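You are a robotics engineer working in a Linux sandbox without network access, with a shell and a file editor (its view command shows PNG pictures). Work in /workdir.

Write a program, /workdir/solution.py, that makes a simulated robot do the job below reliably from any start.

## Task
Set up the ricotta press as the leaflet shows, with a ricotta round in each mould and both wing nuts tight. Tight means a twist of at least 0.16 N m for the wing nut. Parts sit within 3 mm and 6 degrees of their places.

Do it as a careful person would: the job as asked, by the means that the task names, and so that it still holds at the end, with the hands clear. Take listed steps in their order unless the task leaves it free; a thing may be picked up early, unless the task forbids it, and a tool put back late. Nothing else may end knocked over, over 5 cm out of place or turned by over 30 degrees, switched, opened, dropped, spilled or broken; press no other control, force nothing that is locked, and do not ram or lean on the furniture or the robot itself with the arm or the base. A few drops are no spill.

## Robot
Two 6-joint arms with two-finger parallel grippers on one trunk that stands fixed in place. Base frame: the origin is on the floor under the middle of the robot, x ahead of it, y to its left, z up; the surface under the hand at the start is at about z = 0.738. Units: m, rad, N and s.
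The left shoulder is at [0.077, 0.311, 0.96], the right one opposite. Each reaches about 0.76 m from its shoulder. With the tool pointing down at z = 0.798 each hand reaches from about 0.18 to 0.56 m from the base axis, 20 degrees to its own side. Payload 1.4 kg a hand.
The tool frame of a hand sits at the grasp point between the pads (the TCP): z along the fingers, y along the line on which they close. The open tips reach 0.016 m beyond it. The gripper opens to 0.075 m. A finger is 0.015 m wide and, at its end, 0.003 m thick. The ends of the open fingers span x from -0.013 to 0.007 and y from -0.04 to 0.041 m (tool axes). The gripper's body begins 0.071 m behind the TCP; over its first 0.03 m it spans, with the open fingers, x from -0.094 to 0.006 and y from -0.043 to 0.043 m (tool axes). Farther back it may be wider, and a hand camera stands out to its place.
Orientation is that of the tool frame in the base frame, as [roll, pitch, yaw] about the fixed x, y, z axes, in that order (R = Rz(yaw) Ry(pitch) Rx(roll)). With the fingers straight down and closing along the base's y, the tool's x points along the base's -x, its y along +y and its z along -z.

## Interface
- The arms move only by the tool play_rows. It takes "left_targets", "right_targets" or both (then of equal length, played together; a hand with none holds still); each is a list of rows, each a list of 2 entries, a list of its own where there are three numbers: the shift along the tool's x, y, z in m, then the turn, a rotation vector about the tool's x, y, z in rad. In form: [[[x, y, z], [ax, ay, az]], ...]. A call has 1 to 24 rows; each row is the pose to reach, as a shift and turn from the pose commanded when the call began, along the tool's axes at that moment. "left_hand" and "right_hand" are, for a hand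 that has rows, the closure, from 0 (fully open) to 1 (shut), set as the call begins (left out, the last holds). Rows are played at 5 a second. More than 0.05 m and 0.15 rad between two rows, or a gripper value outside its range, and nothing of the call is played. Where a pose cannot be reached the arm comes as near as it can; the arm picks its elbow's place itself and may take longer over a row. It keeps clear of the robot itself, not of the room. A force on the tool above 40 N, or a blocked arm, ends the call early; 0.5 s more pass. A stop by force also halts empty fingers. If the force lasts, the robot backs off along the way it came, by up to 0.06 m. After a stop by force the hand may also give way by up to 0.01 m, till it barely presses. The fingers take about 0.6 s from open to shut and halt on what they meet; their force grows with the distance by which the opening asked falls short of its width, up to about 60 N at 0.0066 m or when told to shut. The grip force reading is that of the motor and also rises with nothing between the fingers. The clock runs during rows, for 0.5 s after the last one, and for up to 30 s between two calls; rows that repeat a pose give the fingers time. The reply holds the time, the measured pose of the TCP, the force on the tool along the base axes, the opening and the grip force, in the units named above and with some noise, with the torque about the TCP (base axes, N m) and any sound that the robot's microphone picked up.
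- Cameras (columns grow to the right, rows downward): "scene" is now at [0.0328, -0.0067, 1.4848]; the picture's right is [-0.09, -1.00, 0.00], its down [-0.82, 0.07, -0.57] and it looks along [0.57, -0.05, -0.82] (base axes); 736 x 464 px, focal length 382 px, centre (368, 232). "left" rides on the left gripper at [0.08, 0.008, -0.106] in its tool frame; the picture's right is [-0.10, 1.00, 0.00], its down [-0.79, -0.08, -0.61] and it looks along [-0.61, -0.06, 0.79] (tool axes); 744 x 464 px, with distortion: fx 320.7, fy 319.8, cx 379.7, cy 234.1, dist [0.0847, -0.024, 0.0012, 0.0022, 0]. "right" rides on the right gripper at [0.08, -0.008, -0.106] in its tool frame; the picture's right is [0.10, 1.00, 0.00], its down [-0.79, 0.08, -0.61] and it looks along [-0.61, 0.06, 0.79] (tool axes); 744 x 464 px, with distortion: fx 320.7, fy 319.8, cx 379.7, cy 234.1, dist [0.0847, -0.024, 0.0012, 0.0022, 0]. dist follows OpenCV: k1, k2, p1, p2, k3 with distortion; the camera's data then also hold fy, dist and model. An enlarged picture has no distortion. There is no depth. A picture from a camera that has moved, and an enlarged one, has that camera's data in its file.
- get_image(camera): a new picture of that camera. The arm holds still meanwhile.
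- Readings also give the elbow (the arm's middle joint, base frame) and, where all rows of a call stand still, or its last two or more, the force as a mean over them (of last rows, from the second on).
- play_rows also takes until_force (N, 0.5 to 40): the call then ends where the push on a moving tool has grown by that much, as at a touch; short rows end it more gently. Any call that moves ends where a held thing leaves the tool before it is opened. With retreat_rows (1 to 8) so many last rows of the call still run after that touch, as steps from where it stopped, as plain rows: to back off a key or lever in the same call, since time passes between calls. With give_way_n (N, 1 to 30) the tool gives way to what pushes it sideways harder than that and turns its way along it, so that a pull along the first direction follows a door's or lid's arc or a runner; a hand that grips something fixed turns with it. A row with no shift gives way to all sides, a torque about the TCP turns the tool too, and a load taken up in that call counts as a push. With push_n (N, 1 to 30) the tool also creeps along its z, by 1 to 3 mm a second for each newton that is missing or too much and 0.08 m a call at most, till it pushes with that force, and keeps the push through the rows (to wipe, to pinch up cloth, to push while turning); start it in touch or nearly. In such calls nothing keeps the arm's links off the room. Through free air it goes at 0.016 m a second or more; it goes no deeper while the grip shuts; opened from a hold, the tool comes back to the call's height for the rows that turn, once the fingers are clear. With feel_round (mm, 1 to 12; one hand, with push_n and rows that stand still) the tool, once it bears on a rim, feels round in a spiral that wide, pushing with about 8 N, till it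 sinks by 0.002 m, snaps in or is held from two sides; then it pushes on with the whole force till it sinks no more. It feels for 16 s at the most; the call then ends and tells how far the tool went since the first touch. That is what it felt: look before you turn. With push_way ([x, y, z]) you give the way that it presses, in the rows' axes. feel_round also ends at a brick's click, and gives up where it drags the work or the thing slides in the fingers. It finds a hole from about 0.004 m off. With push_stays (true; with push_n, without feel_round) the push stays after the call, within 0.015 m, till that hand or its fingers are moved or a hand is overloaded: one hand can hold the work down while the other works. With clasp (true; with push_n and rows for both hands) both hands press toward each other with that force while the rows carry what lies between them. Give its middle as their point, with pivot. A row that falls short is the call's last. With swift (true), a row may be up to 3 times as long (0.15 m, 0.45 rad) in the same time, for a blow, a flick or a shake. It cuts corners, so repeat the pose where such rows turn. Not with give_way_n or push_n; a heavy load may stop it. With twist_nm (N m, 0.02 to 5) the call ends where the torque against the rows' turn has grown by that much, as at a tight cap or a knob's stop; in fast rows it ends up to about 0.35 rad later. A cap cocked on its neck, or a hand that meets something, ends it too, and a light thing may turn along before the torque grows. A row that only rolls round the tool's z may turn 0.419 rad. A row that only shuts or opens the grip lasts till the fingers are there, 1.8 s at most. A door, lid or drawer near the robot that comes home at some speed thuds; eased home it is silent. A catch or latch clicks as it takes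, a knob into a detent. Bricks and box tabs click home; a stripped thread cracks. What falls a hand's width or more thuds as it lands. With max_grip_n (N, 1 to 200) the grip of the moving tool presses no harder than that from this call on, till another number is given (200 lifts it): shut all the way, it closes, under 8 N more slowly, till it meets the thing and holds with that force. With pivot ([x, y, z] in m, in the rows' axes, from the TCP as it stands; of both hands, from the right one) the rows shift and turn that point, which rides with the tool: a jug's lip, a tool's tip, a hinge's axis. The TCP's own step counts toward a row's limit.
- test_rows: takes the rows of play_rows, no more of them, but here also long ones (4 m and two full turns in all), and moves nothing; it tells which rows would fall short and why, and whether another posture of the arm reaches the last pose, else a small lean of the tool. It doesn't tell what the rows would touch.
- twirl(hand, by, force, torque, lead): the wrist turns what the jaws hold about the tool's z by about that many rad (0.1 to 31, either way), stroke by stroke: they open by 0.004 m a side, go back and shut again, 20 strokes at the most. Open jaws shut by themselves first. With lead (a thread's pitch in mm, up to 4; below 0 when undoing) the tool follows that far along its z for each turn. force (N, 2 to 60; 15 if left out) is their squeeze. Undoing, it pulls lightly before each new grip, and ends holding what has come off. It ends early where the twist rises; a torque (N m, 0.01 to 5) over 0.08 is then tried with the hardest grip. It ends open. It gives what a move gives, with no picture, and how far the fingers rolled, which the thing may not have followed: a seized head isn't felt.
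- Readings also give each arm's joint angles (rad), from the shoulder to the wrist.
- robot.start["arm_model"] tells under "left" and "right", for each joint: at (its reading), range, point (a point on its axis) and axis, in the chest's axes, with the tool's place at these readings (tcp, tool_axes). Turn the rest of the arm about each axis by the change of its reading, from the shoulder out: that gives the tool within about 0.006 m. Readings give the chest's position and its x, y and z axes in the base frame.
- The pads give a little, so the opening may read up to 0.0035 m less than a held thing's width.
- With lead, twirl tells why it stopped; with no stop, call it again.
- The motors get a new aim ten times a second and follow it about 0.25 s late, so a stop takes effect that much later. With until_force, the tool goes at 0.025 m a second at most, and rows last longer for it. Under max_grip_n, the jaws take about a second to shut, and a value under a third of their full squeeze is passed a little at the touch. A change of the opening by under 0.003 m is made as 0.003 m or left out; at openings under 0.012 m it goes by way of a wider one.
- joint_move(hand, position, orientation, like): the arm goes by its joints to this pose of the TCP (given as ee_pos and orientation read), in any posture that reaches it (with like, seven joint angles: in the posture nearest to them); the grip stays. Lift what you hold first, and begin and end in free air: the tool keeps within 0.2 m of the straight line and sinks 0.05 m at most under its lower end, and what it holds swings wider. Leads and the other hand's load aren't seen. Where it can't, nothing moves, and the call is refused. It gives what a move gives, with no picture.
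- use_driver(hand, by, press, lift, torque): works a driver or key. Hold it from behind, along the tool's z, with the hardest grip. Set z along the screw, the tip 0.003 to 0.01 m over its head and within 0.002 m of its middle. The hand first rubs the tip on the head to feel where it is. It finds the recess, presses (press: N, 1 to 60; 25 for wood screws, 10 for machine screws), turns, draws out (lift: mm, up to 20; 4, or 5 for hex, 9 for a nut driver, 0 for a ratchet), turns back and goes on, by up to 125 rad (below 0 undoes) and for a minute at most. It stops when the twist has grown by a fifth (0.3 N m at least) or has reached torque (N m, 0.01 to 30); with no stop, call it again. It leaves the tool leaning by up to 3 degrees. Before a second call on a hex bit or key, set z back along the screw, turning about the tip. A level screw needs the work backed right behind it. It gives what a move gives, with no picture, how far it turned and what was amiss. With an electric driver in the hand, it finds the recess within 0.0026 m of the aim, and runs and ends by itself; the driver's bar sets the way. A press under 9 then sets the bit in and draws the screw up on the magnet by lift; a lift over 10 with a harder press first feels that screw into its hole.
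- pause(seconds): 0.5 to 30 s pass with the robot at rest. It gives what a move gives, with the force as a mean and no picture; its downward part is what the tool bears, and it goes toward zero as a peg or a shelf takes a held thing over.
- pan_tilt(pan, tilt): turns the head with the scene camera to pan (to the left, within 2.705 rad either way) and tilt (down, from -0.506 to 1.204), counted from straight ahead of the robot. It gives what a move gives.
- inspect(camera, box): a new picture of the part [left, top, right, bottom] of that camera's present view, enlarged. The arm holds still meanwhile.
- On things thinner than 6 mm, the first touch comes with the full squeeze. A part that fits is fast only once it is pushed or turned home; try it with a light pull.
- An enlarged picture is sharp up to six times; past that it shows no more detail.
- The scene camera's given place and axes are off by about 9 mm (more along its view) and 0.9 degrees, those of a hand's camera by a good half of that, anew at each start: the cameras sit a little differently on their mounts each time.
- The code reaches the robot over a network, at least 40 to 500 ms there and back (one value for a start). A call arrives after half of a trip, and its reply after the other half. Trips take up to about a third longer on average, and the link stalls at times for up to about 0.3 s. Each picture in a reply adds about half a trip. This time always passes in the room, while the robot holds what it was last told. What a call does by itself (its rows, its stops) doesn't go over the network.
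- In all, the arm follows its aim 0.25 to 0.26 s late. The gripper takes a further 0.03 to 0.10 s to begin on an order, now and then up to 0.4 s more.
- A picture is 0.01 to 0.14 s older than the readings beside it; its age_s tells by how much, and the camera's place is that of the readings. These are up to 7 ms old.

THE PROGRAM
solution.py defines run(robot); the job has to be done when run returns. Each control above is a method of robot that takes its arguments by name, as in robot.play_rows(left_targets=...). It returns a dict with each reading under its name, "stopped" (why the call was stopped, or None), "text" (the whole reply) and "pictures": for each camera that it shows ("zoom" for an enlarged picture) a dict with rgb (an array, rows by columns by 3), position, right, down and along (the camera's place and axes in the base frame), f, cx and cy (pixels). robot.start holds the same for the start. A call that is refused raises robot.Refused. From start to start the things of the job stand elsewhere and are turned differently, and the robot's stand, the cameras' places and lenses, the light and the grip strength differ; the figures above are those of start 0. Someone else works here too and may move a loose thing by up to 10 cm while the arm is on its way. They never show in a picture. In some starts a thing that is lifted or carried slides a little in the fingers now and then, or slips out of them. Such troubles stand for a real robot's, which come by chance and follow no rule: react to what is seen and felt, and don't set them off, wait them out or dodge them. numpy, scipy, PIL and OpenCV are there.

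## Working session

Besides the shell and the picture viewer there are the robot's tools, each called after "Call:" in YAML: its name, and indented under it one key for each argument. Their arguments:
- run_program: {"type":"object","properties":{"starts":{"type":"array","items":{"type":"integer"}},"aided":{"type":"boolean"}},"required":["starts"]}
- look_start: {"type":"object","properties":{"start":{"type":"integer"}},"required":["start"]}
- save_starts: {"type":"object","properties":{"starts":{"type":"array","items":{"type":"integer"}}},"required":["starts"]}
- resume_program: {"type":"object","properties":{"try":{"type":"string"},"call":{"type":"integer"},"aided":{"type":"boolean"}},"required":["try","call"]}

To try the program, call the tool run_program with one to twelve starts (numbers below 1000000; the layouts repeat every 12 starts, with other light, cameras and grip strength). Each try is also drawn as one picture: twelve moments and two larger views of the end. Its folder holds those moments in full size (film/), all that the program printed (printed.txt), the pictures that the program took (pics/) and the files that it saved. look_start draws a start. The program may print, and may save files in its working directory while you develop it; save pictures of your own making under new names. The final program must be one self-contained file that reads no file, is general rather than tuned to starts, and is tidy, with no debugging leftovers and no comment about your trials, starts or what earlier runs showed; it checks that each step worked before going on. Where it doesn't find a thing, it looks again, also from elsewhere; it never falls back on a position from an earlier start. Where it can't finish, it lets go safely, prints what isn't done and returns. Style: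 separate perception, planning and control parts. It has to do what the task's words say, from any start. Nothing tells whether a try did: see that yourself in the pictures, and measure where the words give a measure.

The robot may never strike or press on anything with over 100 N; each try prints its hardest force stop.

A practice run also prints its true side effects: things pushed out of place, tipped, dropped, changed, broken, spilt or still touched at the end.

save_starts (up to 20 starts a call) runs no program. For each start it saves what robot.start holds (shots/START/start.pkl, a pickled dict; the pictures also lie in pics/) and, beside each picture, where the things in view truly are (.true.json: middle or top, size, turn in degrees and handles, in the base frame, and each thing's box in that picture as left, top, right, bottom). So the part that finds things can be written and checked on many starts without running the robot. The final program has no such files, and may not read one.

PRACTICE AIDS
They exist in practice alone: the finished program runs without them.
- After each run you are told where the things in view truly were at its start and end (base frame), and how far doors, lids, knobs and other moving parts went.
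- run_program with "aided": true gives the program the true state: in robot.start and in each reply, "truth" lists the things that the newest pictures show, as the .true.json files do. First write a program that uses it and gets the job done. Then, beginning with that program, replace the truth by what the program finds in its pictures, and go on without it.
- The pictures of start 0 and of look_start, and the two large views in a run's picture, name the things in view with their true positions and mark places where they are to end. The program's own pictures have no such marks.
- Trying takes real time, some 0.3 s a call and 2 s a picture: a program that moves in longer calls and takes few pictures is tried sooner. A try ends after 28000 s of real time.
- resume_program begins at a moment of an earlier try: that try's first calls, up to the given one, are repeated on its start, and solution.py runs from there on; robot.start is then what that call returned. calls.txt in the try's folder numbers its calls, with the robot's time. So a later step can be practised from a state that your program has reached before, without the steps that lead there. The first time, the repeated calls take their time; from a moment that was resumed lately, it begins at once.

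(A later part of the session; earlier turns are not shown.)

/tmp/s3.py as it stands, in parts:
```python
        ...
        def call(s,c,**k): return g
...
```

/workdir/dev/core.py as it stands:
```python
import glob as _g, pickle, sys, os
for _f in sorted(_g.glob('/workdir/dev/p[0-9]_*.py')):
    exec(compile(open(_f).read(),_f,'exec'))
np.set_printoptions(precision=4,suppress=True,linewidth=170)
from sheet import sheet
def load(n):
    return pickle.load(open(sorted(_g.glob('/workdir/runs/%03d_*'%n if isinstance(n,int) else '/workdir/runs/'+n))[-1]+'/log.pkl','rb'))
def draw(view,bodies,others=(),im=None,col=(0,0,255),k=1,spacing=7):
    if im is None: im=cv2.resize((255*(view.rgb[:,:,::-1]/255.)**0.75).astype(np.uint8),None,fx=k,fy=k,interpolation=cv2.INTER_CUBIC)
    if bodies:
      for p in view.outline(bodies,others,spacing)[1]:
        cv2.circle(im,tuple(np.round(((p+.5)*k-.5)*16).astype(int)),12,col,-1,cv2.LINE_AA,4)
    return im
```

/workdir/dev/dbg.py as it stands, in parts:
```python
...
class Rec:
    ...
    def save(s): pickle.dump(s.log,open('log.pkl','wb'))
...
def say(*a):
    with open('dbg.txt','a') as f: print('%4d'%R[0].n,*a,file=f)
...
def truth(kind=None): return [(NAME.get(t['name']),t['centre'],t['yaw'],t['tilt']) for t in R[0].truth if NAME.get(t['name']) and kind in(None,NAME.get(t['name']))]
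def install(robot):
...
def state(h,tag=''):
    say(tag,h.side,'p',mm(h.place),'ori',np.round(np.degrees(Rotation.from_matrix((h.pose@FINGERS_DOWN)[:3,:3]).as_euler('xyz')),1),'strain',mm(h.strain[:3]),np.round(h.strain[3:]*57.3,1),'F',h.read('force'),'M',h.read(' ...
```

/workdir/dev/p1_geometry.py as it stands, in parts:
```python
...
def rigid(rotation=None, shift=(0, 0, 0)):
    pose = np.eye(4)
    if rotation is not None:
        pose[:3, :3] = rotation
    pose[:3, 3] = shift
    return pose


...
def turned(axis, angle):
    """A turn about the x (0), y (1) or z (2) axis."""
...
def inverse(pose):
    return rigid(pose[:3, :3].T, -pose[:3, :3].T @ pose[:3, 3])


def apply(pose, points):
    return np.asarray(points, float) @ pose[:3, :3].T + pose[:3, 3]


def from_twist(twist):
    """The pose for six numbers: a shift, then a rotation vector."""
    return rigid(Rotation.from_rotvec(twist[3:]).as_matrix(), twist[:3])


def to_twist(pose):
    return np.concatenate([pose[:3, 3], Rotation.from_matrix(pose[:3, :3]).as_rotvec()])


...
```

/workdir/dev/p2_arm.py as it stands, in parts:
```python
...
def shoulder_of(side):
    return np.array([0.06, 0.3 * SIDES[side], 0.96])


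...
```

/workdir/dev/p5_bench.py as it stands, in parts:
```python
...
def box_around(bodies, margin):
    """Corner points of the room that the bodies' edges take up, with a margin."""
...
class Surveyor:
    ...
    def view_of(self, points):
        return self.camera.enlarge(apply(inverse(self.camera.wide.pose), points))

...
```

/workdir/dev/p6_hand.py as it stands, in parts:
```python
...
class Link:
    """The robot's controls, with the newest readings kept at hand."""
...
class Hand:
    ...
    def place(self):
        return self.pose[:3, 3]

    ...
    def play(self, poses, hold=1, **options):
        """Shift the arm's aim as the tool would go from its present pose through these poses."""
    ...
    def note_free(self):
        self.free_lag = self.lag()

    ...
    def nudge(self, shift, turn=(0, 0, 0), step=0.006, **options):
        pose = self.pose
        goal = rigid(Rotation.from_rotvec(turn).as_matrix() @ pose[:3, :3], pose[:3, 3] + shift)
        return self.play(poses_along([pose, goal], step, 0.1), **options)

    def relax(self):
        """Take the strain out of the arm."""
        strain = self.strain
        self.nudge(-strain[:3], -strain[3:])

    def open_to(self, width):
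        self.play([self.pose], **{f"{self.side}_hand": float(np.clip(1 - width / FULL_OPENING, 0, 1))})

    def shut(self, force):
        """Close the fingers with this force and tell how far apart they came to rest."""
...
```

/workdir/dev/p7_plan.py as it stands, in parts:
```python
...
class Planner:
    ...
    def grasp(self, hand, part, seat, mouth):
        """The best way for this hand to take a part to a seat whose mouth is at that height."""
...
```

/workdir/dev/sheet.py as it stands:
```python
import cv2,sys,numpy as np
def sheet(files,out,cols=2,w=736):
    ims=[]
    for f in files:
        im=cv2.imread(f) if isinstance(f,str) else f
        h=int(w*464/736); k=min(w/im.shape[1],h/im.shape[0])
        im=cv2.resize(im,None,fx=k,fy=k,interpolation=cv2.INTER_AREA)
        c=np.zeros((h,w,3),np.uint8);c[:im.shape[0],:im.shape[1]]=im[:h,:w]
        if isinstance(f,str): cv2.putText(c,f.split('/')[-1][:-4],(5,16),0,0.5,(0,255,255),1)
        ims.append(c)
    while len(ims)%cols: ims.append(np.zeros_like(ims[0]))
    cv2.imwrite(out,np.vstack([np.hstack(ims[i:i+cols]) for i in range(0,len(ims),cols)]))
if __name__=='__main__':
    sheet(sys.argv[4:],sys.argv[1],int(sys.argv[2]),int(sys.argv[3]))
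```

View /tmp/a.png

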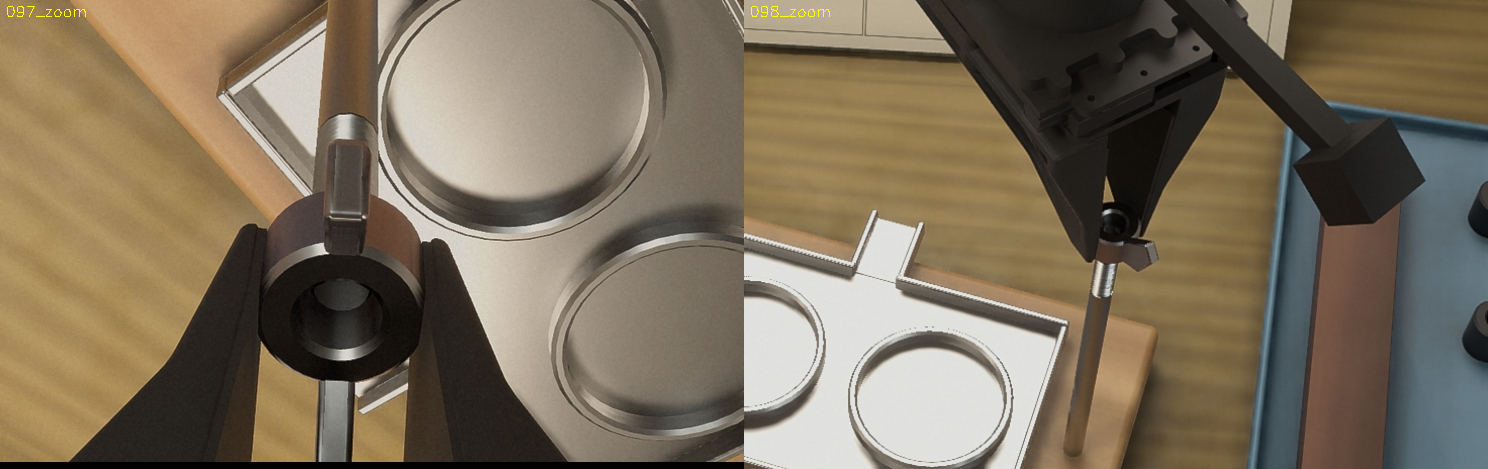

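```bash
cd /workdir; cat >> dev/dbg.py <<'E'
Link.__getstate__=lambda s:{'readings':{k:v for k,v in s.readings.items() if k!='pictures'}}
def restore(path,robot,link_of):
    st=pickle.load(open('/workdir/runs/'+path,'rb'));link=link_of(st);link.robot=robot;link.readings.update(robot.start);return st
def guarded(main):
    def run(robot):
        robot=install(robot)
        try: main(robot)
        except Exception: say(traceback.format_exc());print(traceback.format_exc()[-600:])
        finally: robot.save()
    return run
E
cat > solution.py <<'E'
import sys; sys.path.insert(0,'/workdir/dev')
from dbg import *
def run(robot): guarded(main)(robot)
def main(robot):
    n,W,S=restore('010_start3/state.pkl',robot,lambda s:s[1]['right'].hand.link)
    w=W['right'];h=w.hand;eye=w.eye;bench=w.bench
    end=min(ENDS,key=lambda e:bench.rod(e).place[1]);rod=bench.rod(end)
    def look(tag):
        S.view_of(box_around([rod],.03));say(tag,truth('nut')[:1],truth('press'),[t['foot_top_z'] for t in robot.truth if t['name']=='wing nut'][:1])
    def roll(a,dz=0,rate=.14,**k):
        p=h.pose;c=apply(p,h.grasp[:3,3]);n=int(abs(a)/rate)+1
        return h.play([rigid(None,c+UP*dz*i/n)@turned(2,a*i/n)@rigid(None,-c)@p for i in range(1,n+1)],**k)
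    h.nudge(-3*MM*UP);state(h,'pressed');look('pressed')
    roll(-np.pi/2);state(h,'q');look('q')
    for k in range(4):
        h.relax();state(h,'relaxed');h.open_to(.064);state(h,'open');look('open')
        roll(np.pi);state(h,'back');look('back')
        v=eye.view_of(box_around([rod],.03))
        say(h.shut(25));state(h,'shut');h.note_free()
        roll(-np.pi,-.6*MM);state(h,'turned');look('turned')
    h.relax()
    r=h.link.call('twirl',hand='right',by=6.28,lead=1.25);say(r['text']);look('twirl')
E
```

```text
(no output)
```

Call:
resume_program:
  try: "010_start3"
  call: 82
  aided: true

```text
start 3: the program ran to its end; ended at 248 s after 47 calls; force stops 0; side effects: rp nut is still touched; picture: runs/011_start3/film.png
truly, at the start (base frame, m): press base middle [0.453, 0.01, 0.836], turned 71.0 degrees; cheese mould middle [0.581, 0.341, 0.778], turned -103.0 degrees; ricotta round middle [0.491, 0.362, 0.77], turned -103.0 degrees; wooden follower middle [0.401, 0.382, 0.773], turned -103.0 degrees; rod spacer middle [0.474, -0.283, 0.757], turned -102.0 degrees; cheese mould middle [0.562, 0.254, 0.778], turned -103.0 degrees; ricotta round middle [0.471, 0.274, 0.77], turned -103.0 degrees; wooden follower middle [0.381, 0.295, 0.773], turned -103.0 degrees; rod spacer middle [0.542, -0.298, 0.757], turned -102.0 degrees; pressing bar middle [0.451, -0.214, 0.755], turned -12.0 degrees; wing nut middle [0.401, -0.267, 0.758], turned -102.0 degrees; wing nut middle [0.334, -0.252, 0.758], turned -102.0 degrees; press bar tray middle [0.444, -0.247, 0.748], turned -102.0 degrees; curd tray middle [0.481, 0.318, 0.748], turned -103.0 degrees
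truly, at the end (base frame, m): press base middle [0.454, 0.01, 0.836], turned 71.0 degrees; cheese mould middle [0.581, 0.341, 0.778], turned -103.0 degrees; ricotta round middle [0.491, 0.362, 0.77], turned -103.0 degrees; wooden follower middle [0.401, 0.382, 0.773], turned -103.0 degrees; rod spacer middle [0.474, -0.283, 0.757], turned -102.0 degrees; cheese mould middle [0.562, 0.254, 0.778], turned -103.0 degrees; ricotta round middle [0.471, 0.274, 0.77], turned -103.0 degrees; wooden follower middle [0.381, 0.295, 0.773], turned -103.0 degrees; rod spacer middle [0.542, -0.298, 0.757], turned -102.0 degrees; pressing bar middle [0.451, -0.214, 0.755], turned -12.0 degrees; wing nut middle [0.411, -0.089, 0.931], turned 111.0 degrees; wing nut middle [0.333, -0.252, 0.758], turned -102.0 degrees; press bar tray middle [0.443, -0.247, 0.748], turned -102.0 degrees; leaflet middle [0.749, -0.01, 0.875], turned -95.0 degrees; curd tray middle [0.481, 0.318, 0.748], turned -103.0 degrees
```

```bash
cd /workdir/runs/011_start3; cat dbg.txt | grep -v '^left\|^chest\|^head'; ls pics | grep png | tr '\n' ' '; python3 ../../dev/sheet.py /tmp/a.png 4 460 $(ls pics/*zoom.png | tail -20)
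```

```text
   1 pressed right p [432.2 -91.  940.5] ori [ 0.  -3.7 29.8] strain [-0.4 -0.8 -8.2] [-0.   0.3 -0.1] F [3.  1.3 5.3] M [-0.06  0.11  0.  ] op 18.1
   2 pressed [('nut', [0.411, -0.089, 0.934], -149.0, 0)] [('press', [0.453, 0.01, 0.836], 71.0, 0)] [[0.923, 0.946]]
   3 q right p [431.8 -94.8 940.3] ori [  0.2  -3.  -59. ] strain [-1.3 -1.2 -7.4] [-0.7  0.1 -1.3] F [ 0.6 -0.1  1.5] M [ 0.2  -0.24  0.04] op 18.2
   4 q [('nut', [0.411, -0.089, 0.934], 124.0, 0)] [('press', [0.453, 0.01, 0.836], 71.0, 0)] [[0.922, 0.946]]
   5 relaxed right p [431.5 -94.6 940.6] ori [  0.2  -3.  -58.8] strain [ 1.   0.3 -0.6] [ 0.1  0.  -0.3] F [-2.9 -0.4 -2.5] M [ 0.16 -0.26 -0.02] op 18.2
   6 open right p [431.7 -94.8 940.6] ori [  0.1  -3.1 -58.9] strain [ 0.8  0.5 -0.6] [ 0.2 -0.  -0.2] F [-0.7 -0.7 -1.1] M [-0.03  0.02 -0.01] op 63.8
   7 open [('nut', [0.411, -0.089, 0.934], 124.0, 0)] [('press', [0.453, 0.01, 0.836], 71.0, 0)] [[0.922, 0.946]]
   8 back right p [430.8 -89.  938.7] ori [  0.6  -2.9 120.7] strain [-1.5  0.6  1. ] [ 0.5 -0.3  0.2] F [1.8 1.  0.8] M [-0.01  0.   -0.04] op 63.8
   9 back [('nut', [0.411, -0.089, 0.934], 124.0, 0)] [('press', [0.453, 0.01, 0.836], 71.0, 0)] [[0.922, 0.946]]
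  12 0.0187
  12 shut right p [429.  -89.  938.2] ori [  0.6  -3.2 121. ] strain [0.3 0.6 1.5] [ 0.3 -0.4 -0.1] F [-0.1 -0.5  0.2] M [ 0.07 -0.14 -0.06] op 18.7
  13 turned right p [432.6 -96.  937.2] ori [  0.5  -3.1 -58.1] strain [-0.6  1.1  0.7] [-0.  -0.1 -0.9] F [4.8 2.  1.5] M [0.05 0.   0.04] op 18.2
  14 turned [('nut', [0.411, -0.089, 0.933], -44.0, 0)] [('press', [0.453, 0.01, 0.836], 71.0, 0)] [[0.922, 0.945]]
  15 relaxed right p [432.3 -95.9 936.9] ori [  0.5  -3.  -58. ] strain [ 0.2 -0.2  0.3] [-0.1 -0.  -0.1] F [0.2 0.1 0.2] M [ 0.02 -0.14 -0.05] op 18.2
  16 open right p [432.4 -95.1 938. ] ori [  0.6  -2.9 -57.8] strain [ 0.1 -1.  -0.8] [-0.3  0.  -0.3] F [-1.1 -1.6 -0.5] M [ 0.   -0.03  0.  ] op 63.7
  17 open [('nut', [0.411, -0.089, 0.933], -44.0, 0)] [('press', [0.453, 0.01, 0.836], 71.0, 0)] [[0.922, 0.945]]
  18 back right p [431.6 -89.7 936.4] ori [  0.5  -2.6 121.7] strain [-2.2 -0.4  0.5] [-0.2  0.3  0.2] F [3.3 3.1 0.7] M [-0.03 -0.02 -0.01] op 63.7
  19 back [('nut', [0.411, -0.089, 0.933], -44.0, 0)] [('press', [0.453, 0.01, 0.836], 71.0, 0)] [[0.922, 0.945]]
  22 0.0182
  22 shut right p [430.1 -90.4 936.4] ori [  0.7  -2.8 121.8] strain [-0.7  0.3  0.5] [-0.2 -0.   0.1] F [3.1 0.9 1. ] M [ 0.06 -0.11  0.05] op 18.2
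  23 turned right p [431.5 -94.6 935.2] ori [  0.2  -2.6 -57.1] strain [ 1.6 -1.9  0.8] [ 0.1 -0.5 -1. ] F [3.3 2.3 1.2] M [-0.02 -0.02  0.06] op 18.2
  24 turned [('nut', [0.411, -0.089, 0.933], 138.0, 0)] [('press', [0.454, 0.01, 0.836], 71.0, 0)] [[0.921, 0.945]]
  25 relaxed right p [430.6 -93.2 934.7] ori [  0.1  -2.6 -56.8] strain [ 0.9 -1.5  0.5] [ 0.1 -0.1 -0.4] F [ 0.  -1.3  0.8] M [ 0.09 -0.12  0.02] op 18.2
  26 open right p [432.3 -92.7 937.9] ori [  0.5  -2.6 -56.8] strain [-0.8 -2.  -2.6] [-0.1  0.3 -0.4] F [-1.6  0.2 -0.9] M [-0.01 -0.01 -0.01] op 63.7
  27 open [('nut', [0.411, -0.089, 0.933], 138.0, 0)] [('press', [0.454, 0.01, 0.836], 71.0, 0)] [[0.921, 0.945]]
  28 back right p [429.7 -87.5 934.7] ori [  0.6  -2.6 122.7] strain [-1.6 -1.1  0.3] [-0.1  0.2  0.2] F [2.5 2.3 0.4] M [-0.04  0.01  0.  ] op 63.7
  29 back [('nut', [0.411, -0.089, 0.933], 138.0, 0)] [('press', [0.454, 0.01, 0.836], 71.0, 0)] [[0.921, 0.945]]
  32 0.0182
  32 shut right p [428.6 -88.1 934.3] ori [  1.   -2.5 122.8] strain [-0.5 -0.5  0.7] [ 0.2 -0.   0. ] F [1.6 1.3 1.5] M [ 0.1  -0.11  0.03] op 18.2
  33 turned right p [432.  -95.  933.7] ori [  0.5  -2.7 -56.4] strain [-0.3  0.6  0.3] [ 0.4 -0.2 -0.8] F [2.7 0.7 0.2] M [ 0.07 -0.18  0.05] op 18.2
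  34 turned [('nut', [0.411, -0.089, 0.932], -41.0, 0)] [('press', [0.454, 0.01, 0.836], 71.0, 0)] [[0.92, 0.944]]
  35 relaxed right p [432.1 -95.4 933.5] ori [  0.5  -2.7 -56.3] strain [-0.1  0.4  0.2] [ 0.  0. -0.] F [ 0.7 -0.3  0.4] M [0.   0.05 0.  ] op 18.1
  36 open right p [431.9 -94.1 933.4] ori [  0.8  -2.7 -56.3] strain [ 0.1 -0.9  0.3] [-0.1  0.2 -0.1] F [1.6 0.8 0.3] M [ 0.    0.01 -0.03] op 64.6
  37 open [('nut', [0.411, -0.089, 0.932], -41.0, 0)] [('press', [0.454, 0.01, 0.836], 71.0, 0)] [[0.92, 0.944]]
  38 back right p [430.1 -88.1 934.1] ori [  0.7  -2.8 123.3] strain [-1.4 -0.9 -0.7] [-0.1  0.2  0.3] F [2.9 0.9 0.9] M [ 0.    0.03 -0.01] op 64.6
  39 back [('nut', [0.411, -0.089, 0.932], -41.0, 0)] [('press', [0.454, 0.01, 0.836], 71.0, 0)] [[0.92, 0.944]]
  42 0.0182
  42 shut right p [428.6 -88.8 934. ] ori [  0.7  -2.8 123.7] strain [ 0.1 -0.2 -0.6] [-0.1  0.2 -0.1] F [-0.9 -0.8  0.2] M [ 0.07 -0.15  0.  ] op 18.2
  43 turned right p [431.8 -94.7 932.8] ori [  0.6  -3.  -55.5] strain [ 0.1 -0.2  0.9] [ 0.2 -0.  -0.8] F [4.6 0.8 1. ] M [0.05 0.06 0.08] op 18.1
  44 turned [('nut', [0.411, -0.089, 0.931], 140.0, 0)] [('press', [0.454, 0.01, 0.836], 71.0, 0)] [[0.92, 0.943]]
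  46    STOP twirl the arm has no room for the strokes
  46 time_s: 247.4
right_ee_pos: [0.4126, -0.0882, 0.9261]
right_orientation: [3.124, 0.057, 2.077]
right_force: [0.1, 0.1, 0.6]
right_moment: [0.0, 0.04, 0.03]
right_opening: 0.0186
right_finger_force: 10.7
right_joint angles: [0.457, 0.539, 0.0, 1.344, 1.239, 1.627, 1.52]
right_elbow: [0.199, -0.231, 1.187]
fingers rolled: 0.541
strokes: 3
stopped: the arm has no room for the strokes
  47 twirl [('nut', [0.411, -0.089, 0.931], 111.0, 0)] [('press', [0.454, 0.01, 0.836], 71.0, 0)] [[0.92, 0.943]]
100_zoom.png 103_zoom.png 105_zoom.png 109_zoom.png 112_zoom.png 113_zoom.png 118_zoom.png 122_zoom.png 125_zoom.png 126_zoom.png 131_zoom.png 134_zoom.png 137_zoom.png 138_zoom.png 143_zoom.png 146_zoom.png 148_zoom.png 150_zoom.png 155_zoom.png 159_zoom.png 
```

View /tmp/a.png

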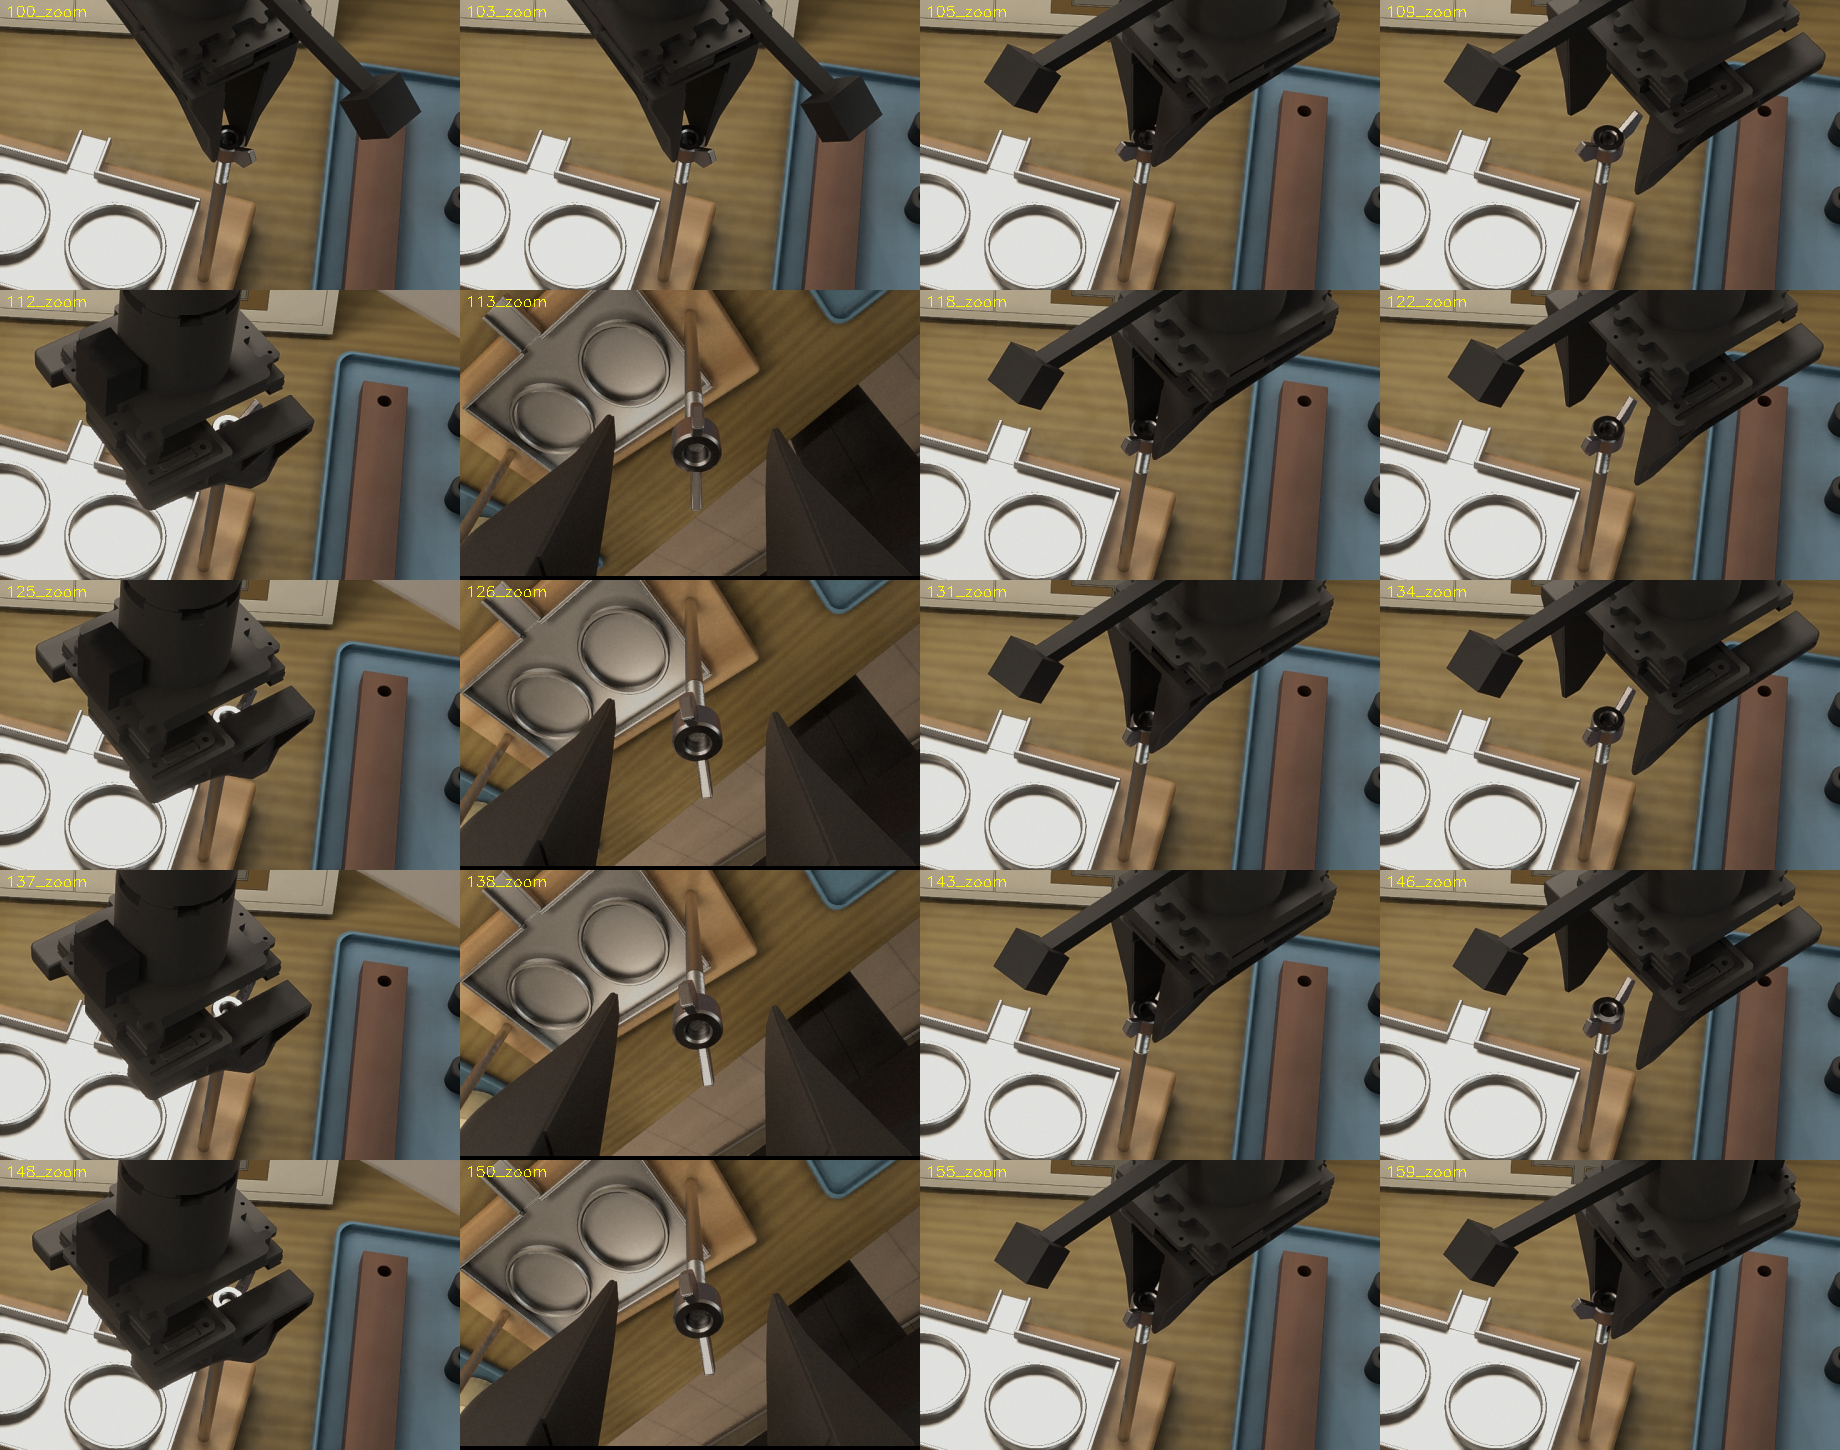

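```bash
cd /workdir/dev
cat > /tmp/j1.py <<'E'
import sys;sys.path.insert(0,'/workdir/dev')
from core import *
def joints(side,tool):
    wrist = apply(tool, WRIST_IN_TOOL) - shoulder_of(side)
    swing = np.arctan2(wrist[1], wrist[0])
    hand = turned(2, -swing) @ tool @ FINGERS_DOWN
    pitch, roll = np.arctan2(hand[0, 2], hand[2, 2]), np.arctan2(hand[1, 0], hand[1, 1])
    sway = -np.arcsin(np.clip(hand[1, 2], -1, 1))
    out = np.hypot(wrist[0], wrist[1]) - SHOULDER_OUT + WRIST_DROP * np.sin(pitch)
    up = wrist[2] + WRIST_DROP * np.cos(pitch)
    span = np.hypot(out, up)
    lift = np.pi / 2 - np.arctan2(up, out) - np.arccos((UPPER_ARM ** 2 + span ** 2 - FOREARM ** 2) / (2 * UPPER_ARM * span))
    forearm = FOREARM_BEND - np.arctan2(up - UPPER_ARM * np.cos(lift), out - UPPER_ARM * np.sin(lift))
    sign = SIDES[side]
    return np.array([-sign * swing, lift, np.pi / 2 + forearm - lift, np.pi / 2 + pitch - forearm,np.pi / 2 + sign * sway, sign * roll])
L=load(10)
def rd(r,s='right'): return rigid(Rotation.from_euler('xyz',r[s+'_orientation']).as_matrix(),r[s+'_ee_pos'])
aim=rigid(FINGERS_DOWN[:3,:3],L[0][2]['right_ee_pos']);qa0=joints('right',aim);q0=qa0
for i,(n,kw,r) in enumerate(L):
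    if n=='play_rows' and 'right_targets' in kw:
        aim=aim@from_twist(np.r_[kw['right_targets'][-1][0],kw['right_targets'][-1][1]])
        qa=joints('right',aim);q=np.delete(r['right_joint angles'],2);qq=joints('right',rd(r))
        print(i,len(kw['right_targets']),'daim',np.round((qa-qa0)*1e3).astype(int),'dq',np.round((q-q0)*1e3).astype(int),'e',np.round((qa-qq)*1e3).astype(int),np.round((qq-q)*1e3).astype(int) if i<15 else '');qa0=qa;q0=q
E
python3 /tmp/j1.py
```

```text
3 22 daim [-1584  -530   408    71  -163 -2014] dq [-1583  -534   422    59  -159 -2012] e [ -3   3 -13  11  -4  -2] [ 1  0 -1  1  0  0]
12 2 daim [0 0 0 0 0 0] dq [-1  4 -2  2 -5 -3] e [ -1   1 -12  10   1   0] [ 0 -2  0  0  0  1]
13 17 daim [1003  770 -227 -491  164   74] dq [ 998  752 -225 -491  157   73] e [  4  17 -15  10   7   0] [0 0 1 0 1 1]
14 2 daim [  5  21 -11   1   6   1] dq [  7  28 -14   6  10   2] e [  2  12 -12   7   4   0] [ 1 -2  0 -1  0 -1]
16 6 daim [  35  -77  209 -176  -12   15] dq [  35  -54  192 -170   -7   12] e [  2 -14   7  -1  -2   2] 
17 2 daim [  1 -25  17  -7  -5   3] dq [  3 -25  14  -7   0   3] e [  0 -12   7  -1  -7   3] 
19 6 daim [ -2  98  15 -94 -13 -17] dq [ -1  75  19 -90 -12  -8] e [ 0 11  5 -2 -8 -5] 
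20 2 daim [-1 23 -3 -1 -1 -8] dq [-2 23  0 -4 -2 -9] e [ 1 12  1 -1 -5 -5] 
22 3 daim [  4  40  11 -54  10  22] dq [  3  40  11 -51   2  10] e [ 0 10  4 -5  1  6] 
23 2 daim [ -1  19   8 -30   6  11] dq [ -1  18   2 -27   5  13] e [ 0 11  8 -6  3  5] 
24 2 daim [ 0  2  4 -1  2 -1] dq [0 0 0 0 0 0] e [ 1 13 13 -7  5  3] 
25 2 daim [ 1  1  5 -1  2 -2] dq [0 0 0 0 0 0] e [ 1 14 17 -8  8  3] 
26 2 daim [ 0  1  4 -1  2 -1] dq [ 5  0  3 -6 11  1] e [-3 15 19 -6  0  0] 
27 2 daim [-4  0  3  2 -8 -3] dq [-2  0  2 -1 -2 -1] e [-5 16 20 -1 -6 -1] 
28 2 daim [-2  2  0  5 -6 -1] dq [ 0 -2  2 -2 -2 -2] e [ -7  20  16   7 -11  -2] 
29 4 daim [0 0 0 0 0 0] dq [-2 -2  3  2  0 -4] e [ -6  21  15   4 -11   3] 
30 4 daim [0 0 0 0 0 0] dq [0 0 0 0 0 0] e [ -6  21  15   4 -11   3] 
31 7 daim [ -1 -74 -28 102   0  -1] dq [ -3 -35 -10 101   0   0] e [ -2 -18  -2   4  -9   3] 
33 22 daim [  339   232 -1272   979     8  1176] dq [  340    82 -1055   879    -1  1177] e [  -5  132 -222  106    0    0] 
34 4 daim [                   0 -9223372036854775808 -9223372036854775808 -9223372036854775808                    3                   -1] dq [ -1  19 -17   2  -2   0] e [                  -3 -9223372036854775808 -9223372036854775808 -9223372036854775808                    3                    0] 
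35 3 daim [                   2 -9223372036854775808 -9223372036854775808 -9223372036854775808                    4                    1] dq [ 0  4  0 -2  0  0] e [                  -2 -9223372036854775808 -9223372036854775808 -9223372036854775808                    6                    0] 
37 5 daim [                 -10 -9223372036854775808 -9223372036854775808 -9223372036854775808                    3                  -10] dq [ -4  47 -35   2   0   0] e [                  -8 -9223372036854775808 -9223372036854775808 -9223372036854775808                    9                   -9] 
38 3 daim [                  -6 -9223372036854775808 -9223372036854775808 -9223372036854775808                    3                   -9] dq [  0  24 -21   0   3  -2] e [                 -13 -9223372036854775808 -9223372036854775808 -9223372036854775808                    9                  -16] 
39 2 daim [                  -5 -9223372036854775808 -9223372036854775808 -9223372036854775808                    0                   -7] dq [ -3   9 -10   0   0  -4] e [                 -15 -9223372036854775808 -9223372036854775808 -9223372036854775808                    9                  -21] 
40 2 daim [                  -2 -9223372036854775808 -9223372036854775808 -9223372036854775808                    0                   -5] dq [ -4  11  -9   2   0 -10] e [                 -15 -9223372036854775808 -9223372036854775808 -9223372036854775808                    9                  -15] 
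41 2 daim [                   0 -9223372036854775808 -9223372036854775808 -9223372036854775808                    0                    5] dq [0 0 0 0 0 0] e [                 -14 -9223372036854775808 -9223372036854775808 -9223372036854775808                    9                  -10] 
42 2 daim [                   0 -9223372036854775808 -9223372036854775808 -9223372036854775808                    0                    5] dq [0 0 0 0 0 0] e [                 -14 -9223372036854775808 -9223372036854775808 -9223372036854775808                    9                   -5] 
44 2 daim [                  -4 -9223372036854775808 -9223372036854775808 -9223372036854775808                   -5                   -4] dq [ -5   0  35 -28  -1   0] e [                 -14 -9223372036854775808 -9223372036854775808 -9223372036854775808                    6                   -7] 
45 2 daim [                   0 -9223372036854775808 -9223372036854775808 -9223372036854775808                   -4                   -3] dq [  0  -2 -18   5   0  -3] e [                 -13 -9223372036854775808 -9223372036854775808 -9223372036854775808                    2                   -8] 
46 2 daim [                   1 -9223372036854775808 -9223372036854775808 -9223372036854775808                   -4                   -1] dq [ 2 -2 14 -2 -4  0] e [                 -14 -9223372036854775808 -9223372036854775808 -9223372036854775808                    1                   -9] 
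47 2 daim [                  -1 -9223372036854775808 -9223372036854775808 -9223372036854775808                   -2                   -1] dq [-2 -5  4 -7  0  0] e [                 -13 -9223372036854775808 -9223372036854775808 -9223372036854775808                    0                   -9] 
48 2 daim [                   1 -9223372036854775808 -9223372036854775808 -9223372036854775808                   -1                    0] dq [0 0 0 2 0 0] e [                 -13 -9223372036854775808 -9223372036854775808 -9223372036854775808                    0                   -9] 
49 2 daim [                   0 -9223372036854775808 -9223372036854775808 -9223372036854775808                   -1                    0] dq [ 0 -4 -2 -3  0 -2] e [                 -13 -9223372036854775808 -9223372036854775808 -9223372036854775808                   -1                   -9] 
51 2 daim [                   2 -9223372036854775808 -9223372036854775808 -9223372036854775808                    1                    2] dq [ 0  0 -5  7 -2  0] e [                 -11 -9223372036854775808 -9223372036854775808 -9223372036854775808                    3                   -7] 
52 2 daim [                   2 -9223372036854775808 -9223372036854775808 -9223372036854775808                    3                    2] dq [  2   9 -16  10   0   0] e [                 -10 -9223372036854775808 -9223372036854775808 -9223372036854775808                    6                   -5] 
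53 2 daim [                   1 -9223372036854775808 -9223372036854775808 -9223372036854775808                    3                    2] dq [  0   5   7 -10   2   0] e [                 -10 -9223372036854775808 -9223372036854775808 -9223372036854775808                    7                   -3] 
54 2 daim [                   0 -9223372036854775808 -9223372036854775808 -9223372036854775808                    1                    2] dq [ 1 11 -7  8  0  2] e [                 -11 -9223372036854775808 -9223372036854775808 -9223372036854775808                    8                   -2] 
55 2 daim [                  -1 -9223372036854775808 -9223372036854775808 -9223372036854775808                    1                    1] dq [-1  0 11 -8  0  3] e [                 -10 -9223372036854775808 -9223372036854775808 -9223372036854775808                   10                   -4] 
56 2 daim [                   1 -9223372036854775808 -9223372036854775808 -9223372036854775808                    1                   -2] dq [1 0 0 1 2 0] e [                 -11 -9223372036854775808 -9223372036854775808 -9223372036854775808                    9                   -8] 
58 2 daim [                   2 -9223372036854775808 -9223372036854775808 -9223372036854775808                    3                    2] dq [ 0 -9  8 -8  2  0] e [                  -9 -9223372036854775808 -9223372036854775808 -9223372036854775808                   10                   -5] 
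59 2 daim [                   1 -9223372036854775808 -9223372036854775808 -9223372036854775808                    2                    3] dq [  2 -26  32 -18   0   0] e [                  -9 -9223372036854775808 -9223372036854775808 -9223372036854775808                   12                   -2] 
60 2 daim [                   1 -9223372036854775808 -9223372036854775808 -9223372036854775808                    2                    3] dq [  0   2 -23  14   0   0] e [                  -8 -9223372036854775808 -9223372036854775808 -9223372036854775808                   14                    2] 
61 2 daim [                   1 -9223372036854775808 -9223372036854775808 -9223372036854775808                    2                    4] dq [ 0  8 -7  5  5  7] e [                  -8 -9223372036854775808 -9223372036854775808 -9223372036854775808                   12                   -2] 
62 2 daim [                   0 -9223372036854775808 -9223372036854775808 -9223372036854775808                   -2                   -4] dq [ 2  0 10 -8 -2  2] e [                  -9 -9223372036854775808 -9223372036854775808 -9223372036854775808                    9                   -6] 
63 2 daim [                  -1 -9223372036854775808 -9223372036854775808 -9223372036854775808                   -2                   -4] dq [ 0  2  0 -2  0 -6] e [                  -9 -9223372036854775808 -9223372036854775808 -9223372036854775808                    7                   -7] 
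65 2 daim [                   2 -9223372036854775808 -9223372036854775808 -9223372036854775808                   -1                    2] dq [  0   0  60 -51   0   2] e [                  -9 -9223372036854775808 -9223372036854775808 -9223372036854775808                    6                   -5] 
66 2 daim [                   0 -9223372036854775808 -9223372036854775808 -9223372036854775808                   -1                    2] dq [  2 -10  10  -1   0   0] e [                 -10 -9223372036854775808 -9223372036854775808 -9223372036854775808                    5                   -3] 
67 2 daim [                  -1 -9223372036854775808 -9223372036854775808 -9223372036854775808                   -1                    1] dq [  0 -18   9  -9   0   0] e [                 -10 -9223372036854775808 -9223372036854775808 -9223372036854775808                    5                   -2] 
68 2 daim [                   0 -9223372036854775808 -9223372036854775808 -9223372036854775808                   -1                    0] dq [ 0 -1  2 -5  0  0] e [                 -10 -9223372036854775808 -9223372036854775808 -9223372036854775808                    3                   -4] 
69 2 daim [                   0 -9223372036854775808 -9223372036854775808 -9223372036854775808                   -1                   -2] dq [ 0 -2  3 -2  0  0] e [                 -10 -9223372036854775808 -9223372036854775808 -9223372036854775808                    4                   -5] 
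70 2 daim [                   1 -9223372036854775808 -9223372036854775808 -9223372036854775808                    1                   -1] dq [  0   2 -10  10   0   2] e [                 -11 -9223372036854775808 -9223372036854775808 -9223372036854775808                    3                   -8] 
71 2 daim [                  -1 -9223372036854775808 -9223372036854775808 -9223372036854775808                   -1                   -1] dq [  0   0  24 -22   0   0] e [                 -11 -9223372036854775808 -9223372036854775808 -9223372036854775808                    2                   -8] 
72 2 daim [                   0 -9223372036854775808 -9223372036854775808 -9223372036854775808                   -1                    0] dq [0 0 2 0 0 0] e [                 -11 -9223372036854775808 -9223372036854775808 -9223372036854775808                    2                   -9] 
73 2 daim [                   0 -9223372036854775808 -9223372036854775808 -9223372036854775808                   -1                    0] dq [ 0  0 14 -7  0  0] e [                 -12 -9223372036854775808 -9223372036854775808 -9223372036854775808                    1                  -10] 
74 2 daim [                  -1 -9223372036854775808 -9223372036854775808 -9223372036854775808                   -1                   -1] dq [-2  0 -9  1  0  0] e [                 -11 -9223372036854775808 -9223372036854775808 -9223372036854775808                    2                  -10] 
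75 2 daim [                   0 -9223372036854775808 -9223372036854775808 -9223372036854775808                    0                    0] dq [ 0  0  0 -1  0  0] e [                 -11 -9223372036854775808 -9223372036854775808 -9223372036854775808                    2                  -10] 
76 2 daim [                   0 -9223372036854775808 -9223372036854775808 -9223372036854775808                    0                    0] dq [ 0  0  4 -2  0  0] e [                 -12 -9223372036854775808 -9223372036854775808 -9223372036854775808                    0                   -9] 
77 2 daim [                   0 -9223372036854775808 -9223372036854775808 -9223372036854775808                    0                    0] dq [ 0  0  8 -3  0  0] e [                 -12 -9223372036854775808 -9223372036854775808 -9223372036854775808                    0                  -11] 
78 2 daim [                   0 -9223372036854775808 -9223372036854775808 -9223372036854775808                    0                    0] dq [ 0  0  7 -7  0  0] e [                 -11 -9223372036854775808 -9223372036854775808 -9223372036854775808                    0                  -11] 
79 2 daim [                   0 -9223372036854775808 -9223372036854775808 -9223372036854775808                    0                    0] dq [ 0 -2 11 -7  0  0] e [                 -11 -9223372036854775808 -9223372036854775808 -9223372036854775808                    0                  -10] 
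80 2 daim [                   0 -9223372036854775808 -9223372036854775808 -9223372036854775808                    0                    0] dq [ 0 -2  3 -4  0  0] e [                 -11 -9223372036854775808 -9223372036854775808 -9223372036854775808                    0                  -11] /tmp/j1.py:12: RuntimeWarning: invalid value encountered in arccos
  lift = np.pi / 2 - np.arctan2(up, out) - np.arccos((UPPER_ARM ** 2 + span ** 2 - FOREARM ** 2) / (2 * UPPER_ARM * span))
/tmp/j1.py:23: RuntimeWarning: invalid value encountered in cast
  print(i,len(kw['right_targets']),'daim',np.round((qa-qa0)*1e3).astype(int),'dq',np.round((q-q0)*1e3).astype(int),'e',np.round((qa-qq)*1e3).astype(int),np.round((qq-q)*1e3).astype(int) if i<15 else '');qa0=qa;q0=q
```

```bash
cd /workdir/dev; cat > /tmp/j2.py <<'E'
import sys;sys.path.insert(0,'/workdir/dev')
from core import *
L=load(10)
def rd(r,s='right'): return rigid(Rotation.from_euler('xyz',r[s+'_orientation']).as_matrix(),r[s+'_ee_pos'])
last=rd(L[0][2])
print('\n'.join(l for l in L[33][2]['text'].splitlines() if not l.startswith('left')))
for i,(n,kw,r) in enumerate(L):
    if n=='play_rows' and 'right_targets' in kw:
        t=kw['right_targets'][-1];now=rd(r);d=to_twist(inverse(last)@now);R=last[:3,:3]
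        if 22<i<29 or i>33: print(i,len(kw['right_targets']),'cmd',np.round(R@t[0]*1e3,1),np.round(R@t[1]*1e3),'got',np.round(R@d[:3]*1e3,1),np.round(R@d[3:]*1e3),np.round(r['right_joint angles'][3],2),[k for k in r if k not in L[3][2]], len(r['text']))
        last=now
E
python3 /tmp/j2.py
```

```text
time_s: 54.2
right_ee_pos: [0.3952, -0.0879, 0.9911]
right_orientation: [3.135, 0.065, -2.599]
right_force: [-5.6, -3.7, -3.0]
right_moment: [0.02, -0.04, 0.02]
right_opening: 0.0181
right_finger_force: 32.9
right_joint angles: [0.56, 0.656, 0.0, 0.895, 1.525, 1.566, 0.016]
right_elbow: [0.213, -0.2039, 1.1692]
right hand out of reach, approached as far as the arm can: row 20 (row 20: joint 4 at its end (1 is at the shoulder); short by 0.004 m and 0.0 rad)
right joints allow a turn about the tool's z of: [2.094, -2.094]
chest position: [-0.0001, 0.0001, 0.9601]
chest axes: [[1.0, 0.0, 0.0], [0.0, 1.0, 0.0], [0.0, 0.0, 1.0]]
head pan, tilt: [0.0, 0.998]
23 2 cmd [ 0.1 -1.2 -7.6] [ -5.  -5. -12.] got [ 1.8 -0.5 -6.4] [ -2.  -9. -13.] 1.95 [] 793
24 2 cmd [-1.7 -0.7 -1.2] [-3.  4.  1.] got [ 0.1 -0.2 -0. ] [ 0.  0. -2.] 1.95 [] 806
25 2 cmd [-1.8 -0.5 -1.2] [-3.  4.  3.] got [-0.1  0.2 -0.1] [-0. -0.  2.] 1.95 [] 802
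26 2 cmd [-1.7 -0.7 -1.1] [-3.  4.  1.] got [-0.1 -0.2 -0.2] [-10.  -2.   2.] 1.95 [] 810
27 2 cmd [-1.6 -0.5 -0.9] [ 6.  7. -1.] got [-0.  -0.3 -0.1] [ 2. -1. -0.] 1.96 [] 810
28 2 cmd [-1.6 -0.2 -0.8] [ 4.  8. -1.] got [-0.3  0.  -0. ] [ 2. -1. -0.] 1.96 [] 810
34 4 cmd [13.3  7.9 -9.5] [-21.  29.   1.] got [ 2.9  1.2 -3.5] [-1.  4.  0.] 0.88 ['right hand out of reach, approached as far as the arm can'] 941
35 3 cmd [10.4  6.7 -6. ] [-20.  25.   1.] got [ 0.3  0.6 -0.6] [-1.  0. -0.] 0.88 ['right hand out of reach, approached as far as the arm can'] 944
37 5 cmd [ 16.3   3.9 -17.5] [-17.  23.  -0.] got [  6.4   2.2 -11.4] [-8. 14. -3.] 0.84 ['right hand out of reach, approached as far as the arm can'] 947
38 3 cmd [ 9.9  1.7 -6.1] [-9. 10.  3.] got [ 4.1  1.3 -4.7] [-4.  0.  1.] 0.82 ['right hand out of reach, approached as far as the arm can'] 948
39 2 cmd [ 5.8  0.4 -1.4] [-5.  9.  2.] got [ 2.5  0.1 -1. ] [ 1. -1. -1.] 0.81 ['right hand out of reach, approached as far as the arm can'] 946
40 2 cmd [ 3.3  0.3 -0.4] [-6. 10.  3.] got [ 2.  -0.8 -2.8] [-2.  3.  8.] 0.8 [] 791
41 2 cmd [1.3 1.1 2.4] [-4.  8. -5.] got [ 0.1 -0.   0.1] [0. 0. 0.] 0.8 ['right hand out of reach, approached as far as the arm can'] 944
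42 2 cmd [1.2 1.1 2.3] [-4.  8. -5.] got [0. 0. 0.] [0. 0. 0.] 0.8 [] 798
44 2 cmd [ 1.5 -0.7 -3.8] [ 8. -2. -0.] got [ 1.1 -1.4 -8.2] [-2.  7. -3.] 0.84 [] 793
45 2 cmd [0.4 0.7 4.4] [ 10. -10.   3.] got [2.1 0.6 4. ] [  7. -12.   1.] 0.82 [] 795
46 2 cmd [-1.7  0.1  0.4] [3. 2. 2.] got [-2.8 -0.3 -2. ] [-3. 10.  2.] 0.83 [] 796
47 2 cmd [1.1 0.4 2.4] [ 6. -7. -0.] got [1.4 0.1 1.3] [ 4. -5. -1.] 0.84 [] 794
48 2 cmd [-0.3  0.3  1.1] [ 2. -2.  1.] got [-0.3 -0.1  0. ] [0. 0. 0.] 0.84 [] 796
49 2 cmd [0.  0.4 1.1] [ 2. -2.  1.] got [0.6 0.7 1.6] [ 5. -8.  1.] 0.84 [] 796
51 2 cmd [-0.2  0.7 -3.4] [-8. 11.  0.] got [-0.4 -0.1  1.4] [1. 3. 0.] 0.83 [] 798
52 2 cmd [ 0.2  0.8 -4.8] [-9.  8.  0.] got [-0.3  0.7  0.5] [-2.  3.  2.] 0.82 [] 799
53 2 cmd [ 0.5  0.1 -5.3] [-7.  5. -2.] got [ 1.2  0.6 -4.2] [-3.  1. -0.] 0.82 [] 795
54 2 cmd [-0.7 -0.5 -1.1] [-4.  4. -2.] got [-1.  -0.1 -2.5] [-6. 10.  0.] 0.82 [] 795
55 2 cmd [ 0.3 -0.4  1.4] [ 2. -6. -2.] got [ 0.6 -0.5 -2.6] [-2.  3. -5.] 0.83 [] 791
56 2 cmd [-0.3  0.1  4. ] [ 4. -9.  3.] got [-0.7  0.2  0.2] [-2. -0. -0.] 0.83 [] 797
58 2 cmd [-0.4  0.5  3.6] [  6. -16.  -0.] got [0.6 0.6 2. ] [  5. -11.   2.] 0.83 [] 794
59 2 cmd [-1.  -0.1  1.6] [ 1. -5. -2.] got [-1.6 -0.7  2.1] [ 6. -9.  0.] 0.87 [] 792
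60 2 cmd [ 0.6  0.6 -0.5] [-5.  4. -2.] got [0.4 0.2 5.4] [ 4. -6.  1.] 0.84 [] 793
61 2 cmd [ 0.2  0.4 -5.9] [-9. 10. -3.] got [ 0.3  0.  -2.3] [-8.  5. -7.] 0.84 [] 795
62 2 cmd [-0.1  0.4 -3.6] [-1.  6.  4.] got [ 0.1  0.6 -2.5] [-1.  1.  1.] 0.85 [] 791
63 2 cmd [-0.2 -0.2 -1.1] [-0.  5.  3.] got [ 0.1 -0.2 -0.9] [-1.  2.  3.] 0.85 [] 795
65 2 cmd [-0.5  1.  -6.7] [ 7. -9. -0.] got [  0.1   0.9 -13.6] [-4.  6.  2.] 0.91 [] 793
66 2 cmd [-0.6  0.1  6.9] [ 10. -15.  -2.] got [-1.5 -0.3  1.2] [ 1. -2.  0.] 0.92 [] 795
67 2 cmd [0.9 0.4 5.7] [  9. -13.  -2.] got [0.3 0.1 4.7] [  9. -15.  -0.] 0.92 [] 797
68 2 cmd [ 0.6  0.3 -2. ] [ 0.  1. -0.] got [0.8 0.4 0.7] [ 3. -5. -2.] 0.93 [] 794
69 2 cmd [-0.2 -0.1 -2.7] [-3.  6.  2.] got [-0.1 -0.2 -1.1] [1. 3. 0.] 0.93 [] 796
70 2 cmd [-0.1  0.1 -1.6] [-3.  4.  2.] got [-0.4  0.2  2.3] [-2. -1. -0.] 0.92 [] 796
71 2 cmd [ 0.3 -0.1 -5.9] [-2.  5.  0.] got [ 0.8  0.3 -5.9] [-1.  2. -0.] 0.94 [] 794
72 2 cmd [-0.5 -0.4  0. ] [-1.  3.  0.] got [-0.4 -0.3 -0.4] [-1.  2.  0.] 0.95 [] 793
73 2 cmd [-0.1 -0.1 -1.6] [ 0.  1. -0.] got [-1.4 -0.5 -3.2] [-4.  6. -0.] 0.96 [] 793
74 2 cmd [1.3 0.4 1.6] [ 4. -5. -0.] got [ 1.3 -0.   1.5] [ 4. -3. -2.] 0.95 [] 798
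75 2 cmd [ 0. -0. -2.] [-0.  0. -0.] got [0.2 0.3 0. ] [ 1. -2.  0.] 0.95 [] 792
76 2 cmd [-0.  0. -2.] [ 0.  0. -0.] got [-0.2 -0.2 -0.8] [-2. -0.  2.] 0.96 [] 793
77 2 cmd [-0. -0. -2.] [-0. -0.  0.] got [-0.6 -0.5 -2.1] [-3.  5. -2.] 0.96 [] 797
78 2 cmd [-0.  0. -2.] [-0. -0.  0.] got [ 0.1  0.  -1.8] [0. 0. 0.] 0.97 [] 794
79 2 cmd [ 0.  0. -2.] [-0. -0.  0.] got [ 0.  -0.5 -1.6] [0. 0. 0.] 0.98 [] 795
80 2 cmd [ 0.  0. -2.] [-0. -0.  0.] got [-0.2  0.3 -0.2] [0. 0. 0.] 0.98 [] 795
```

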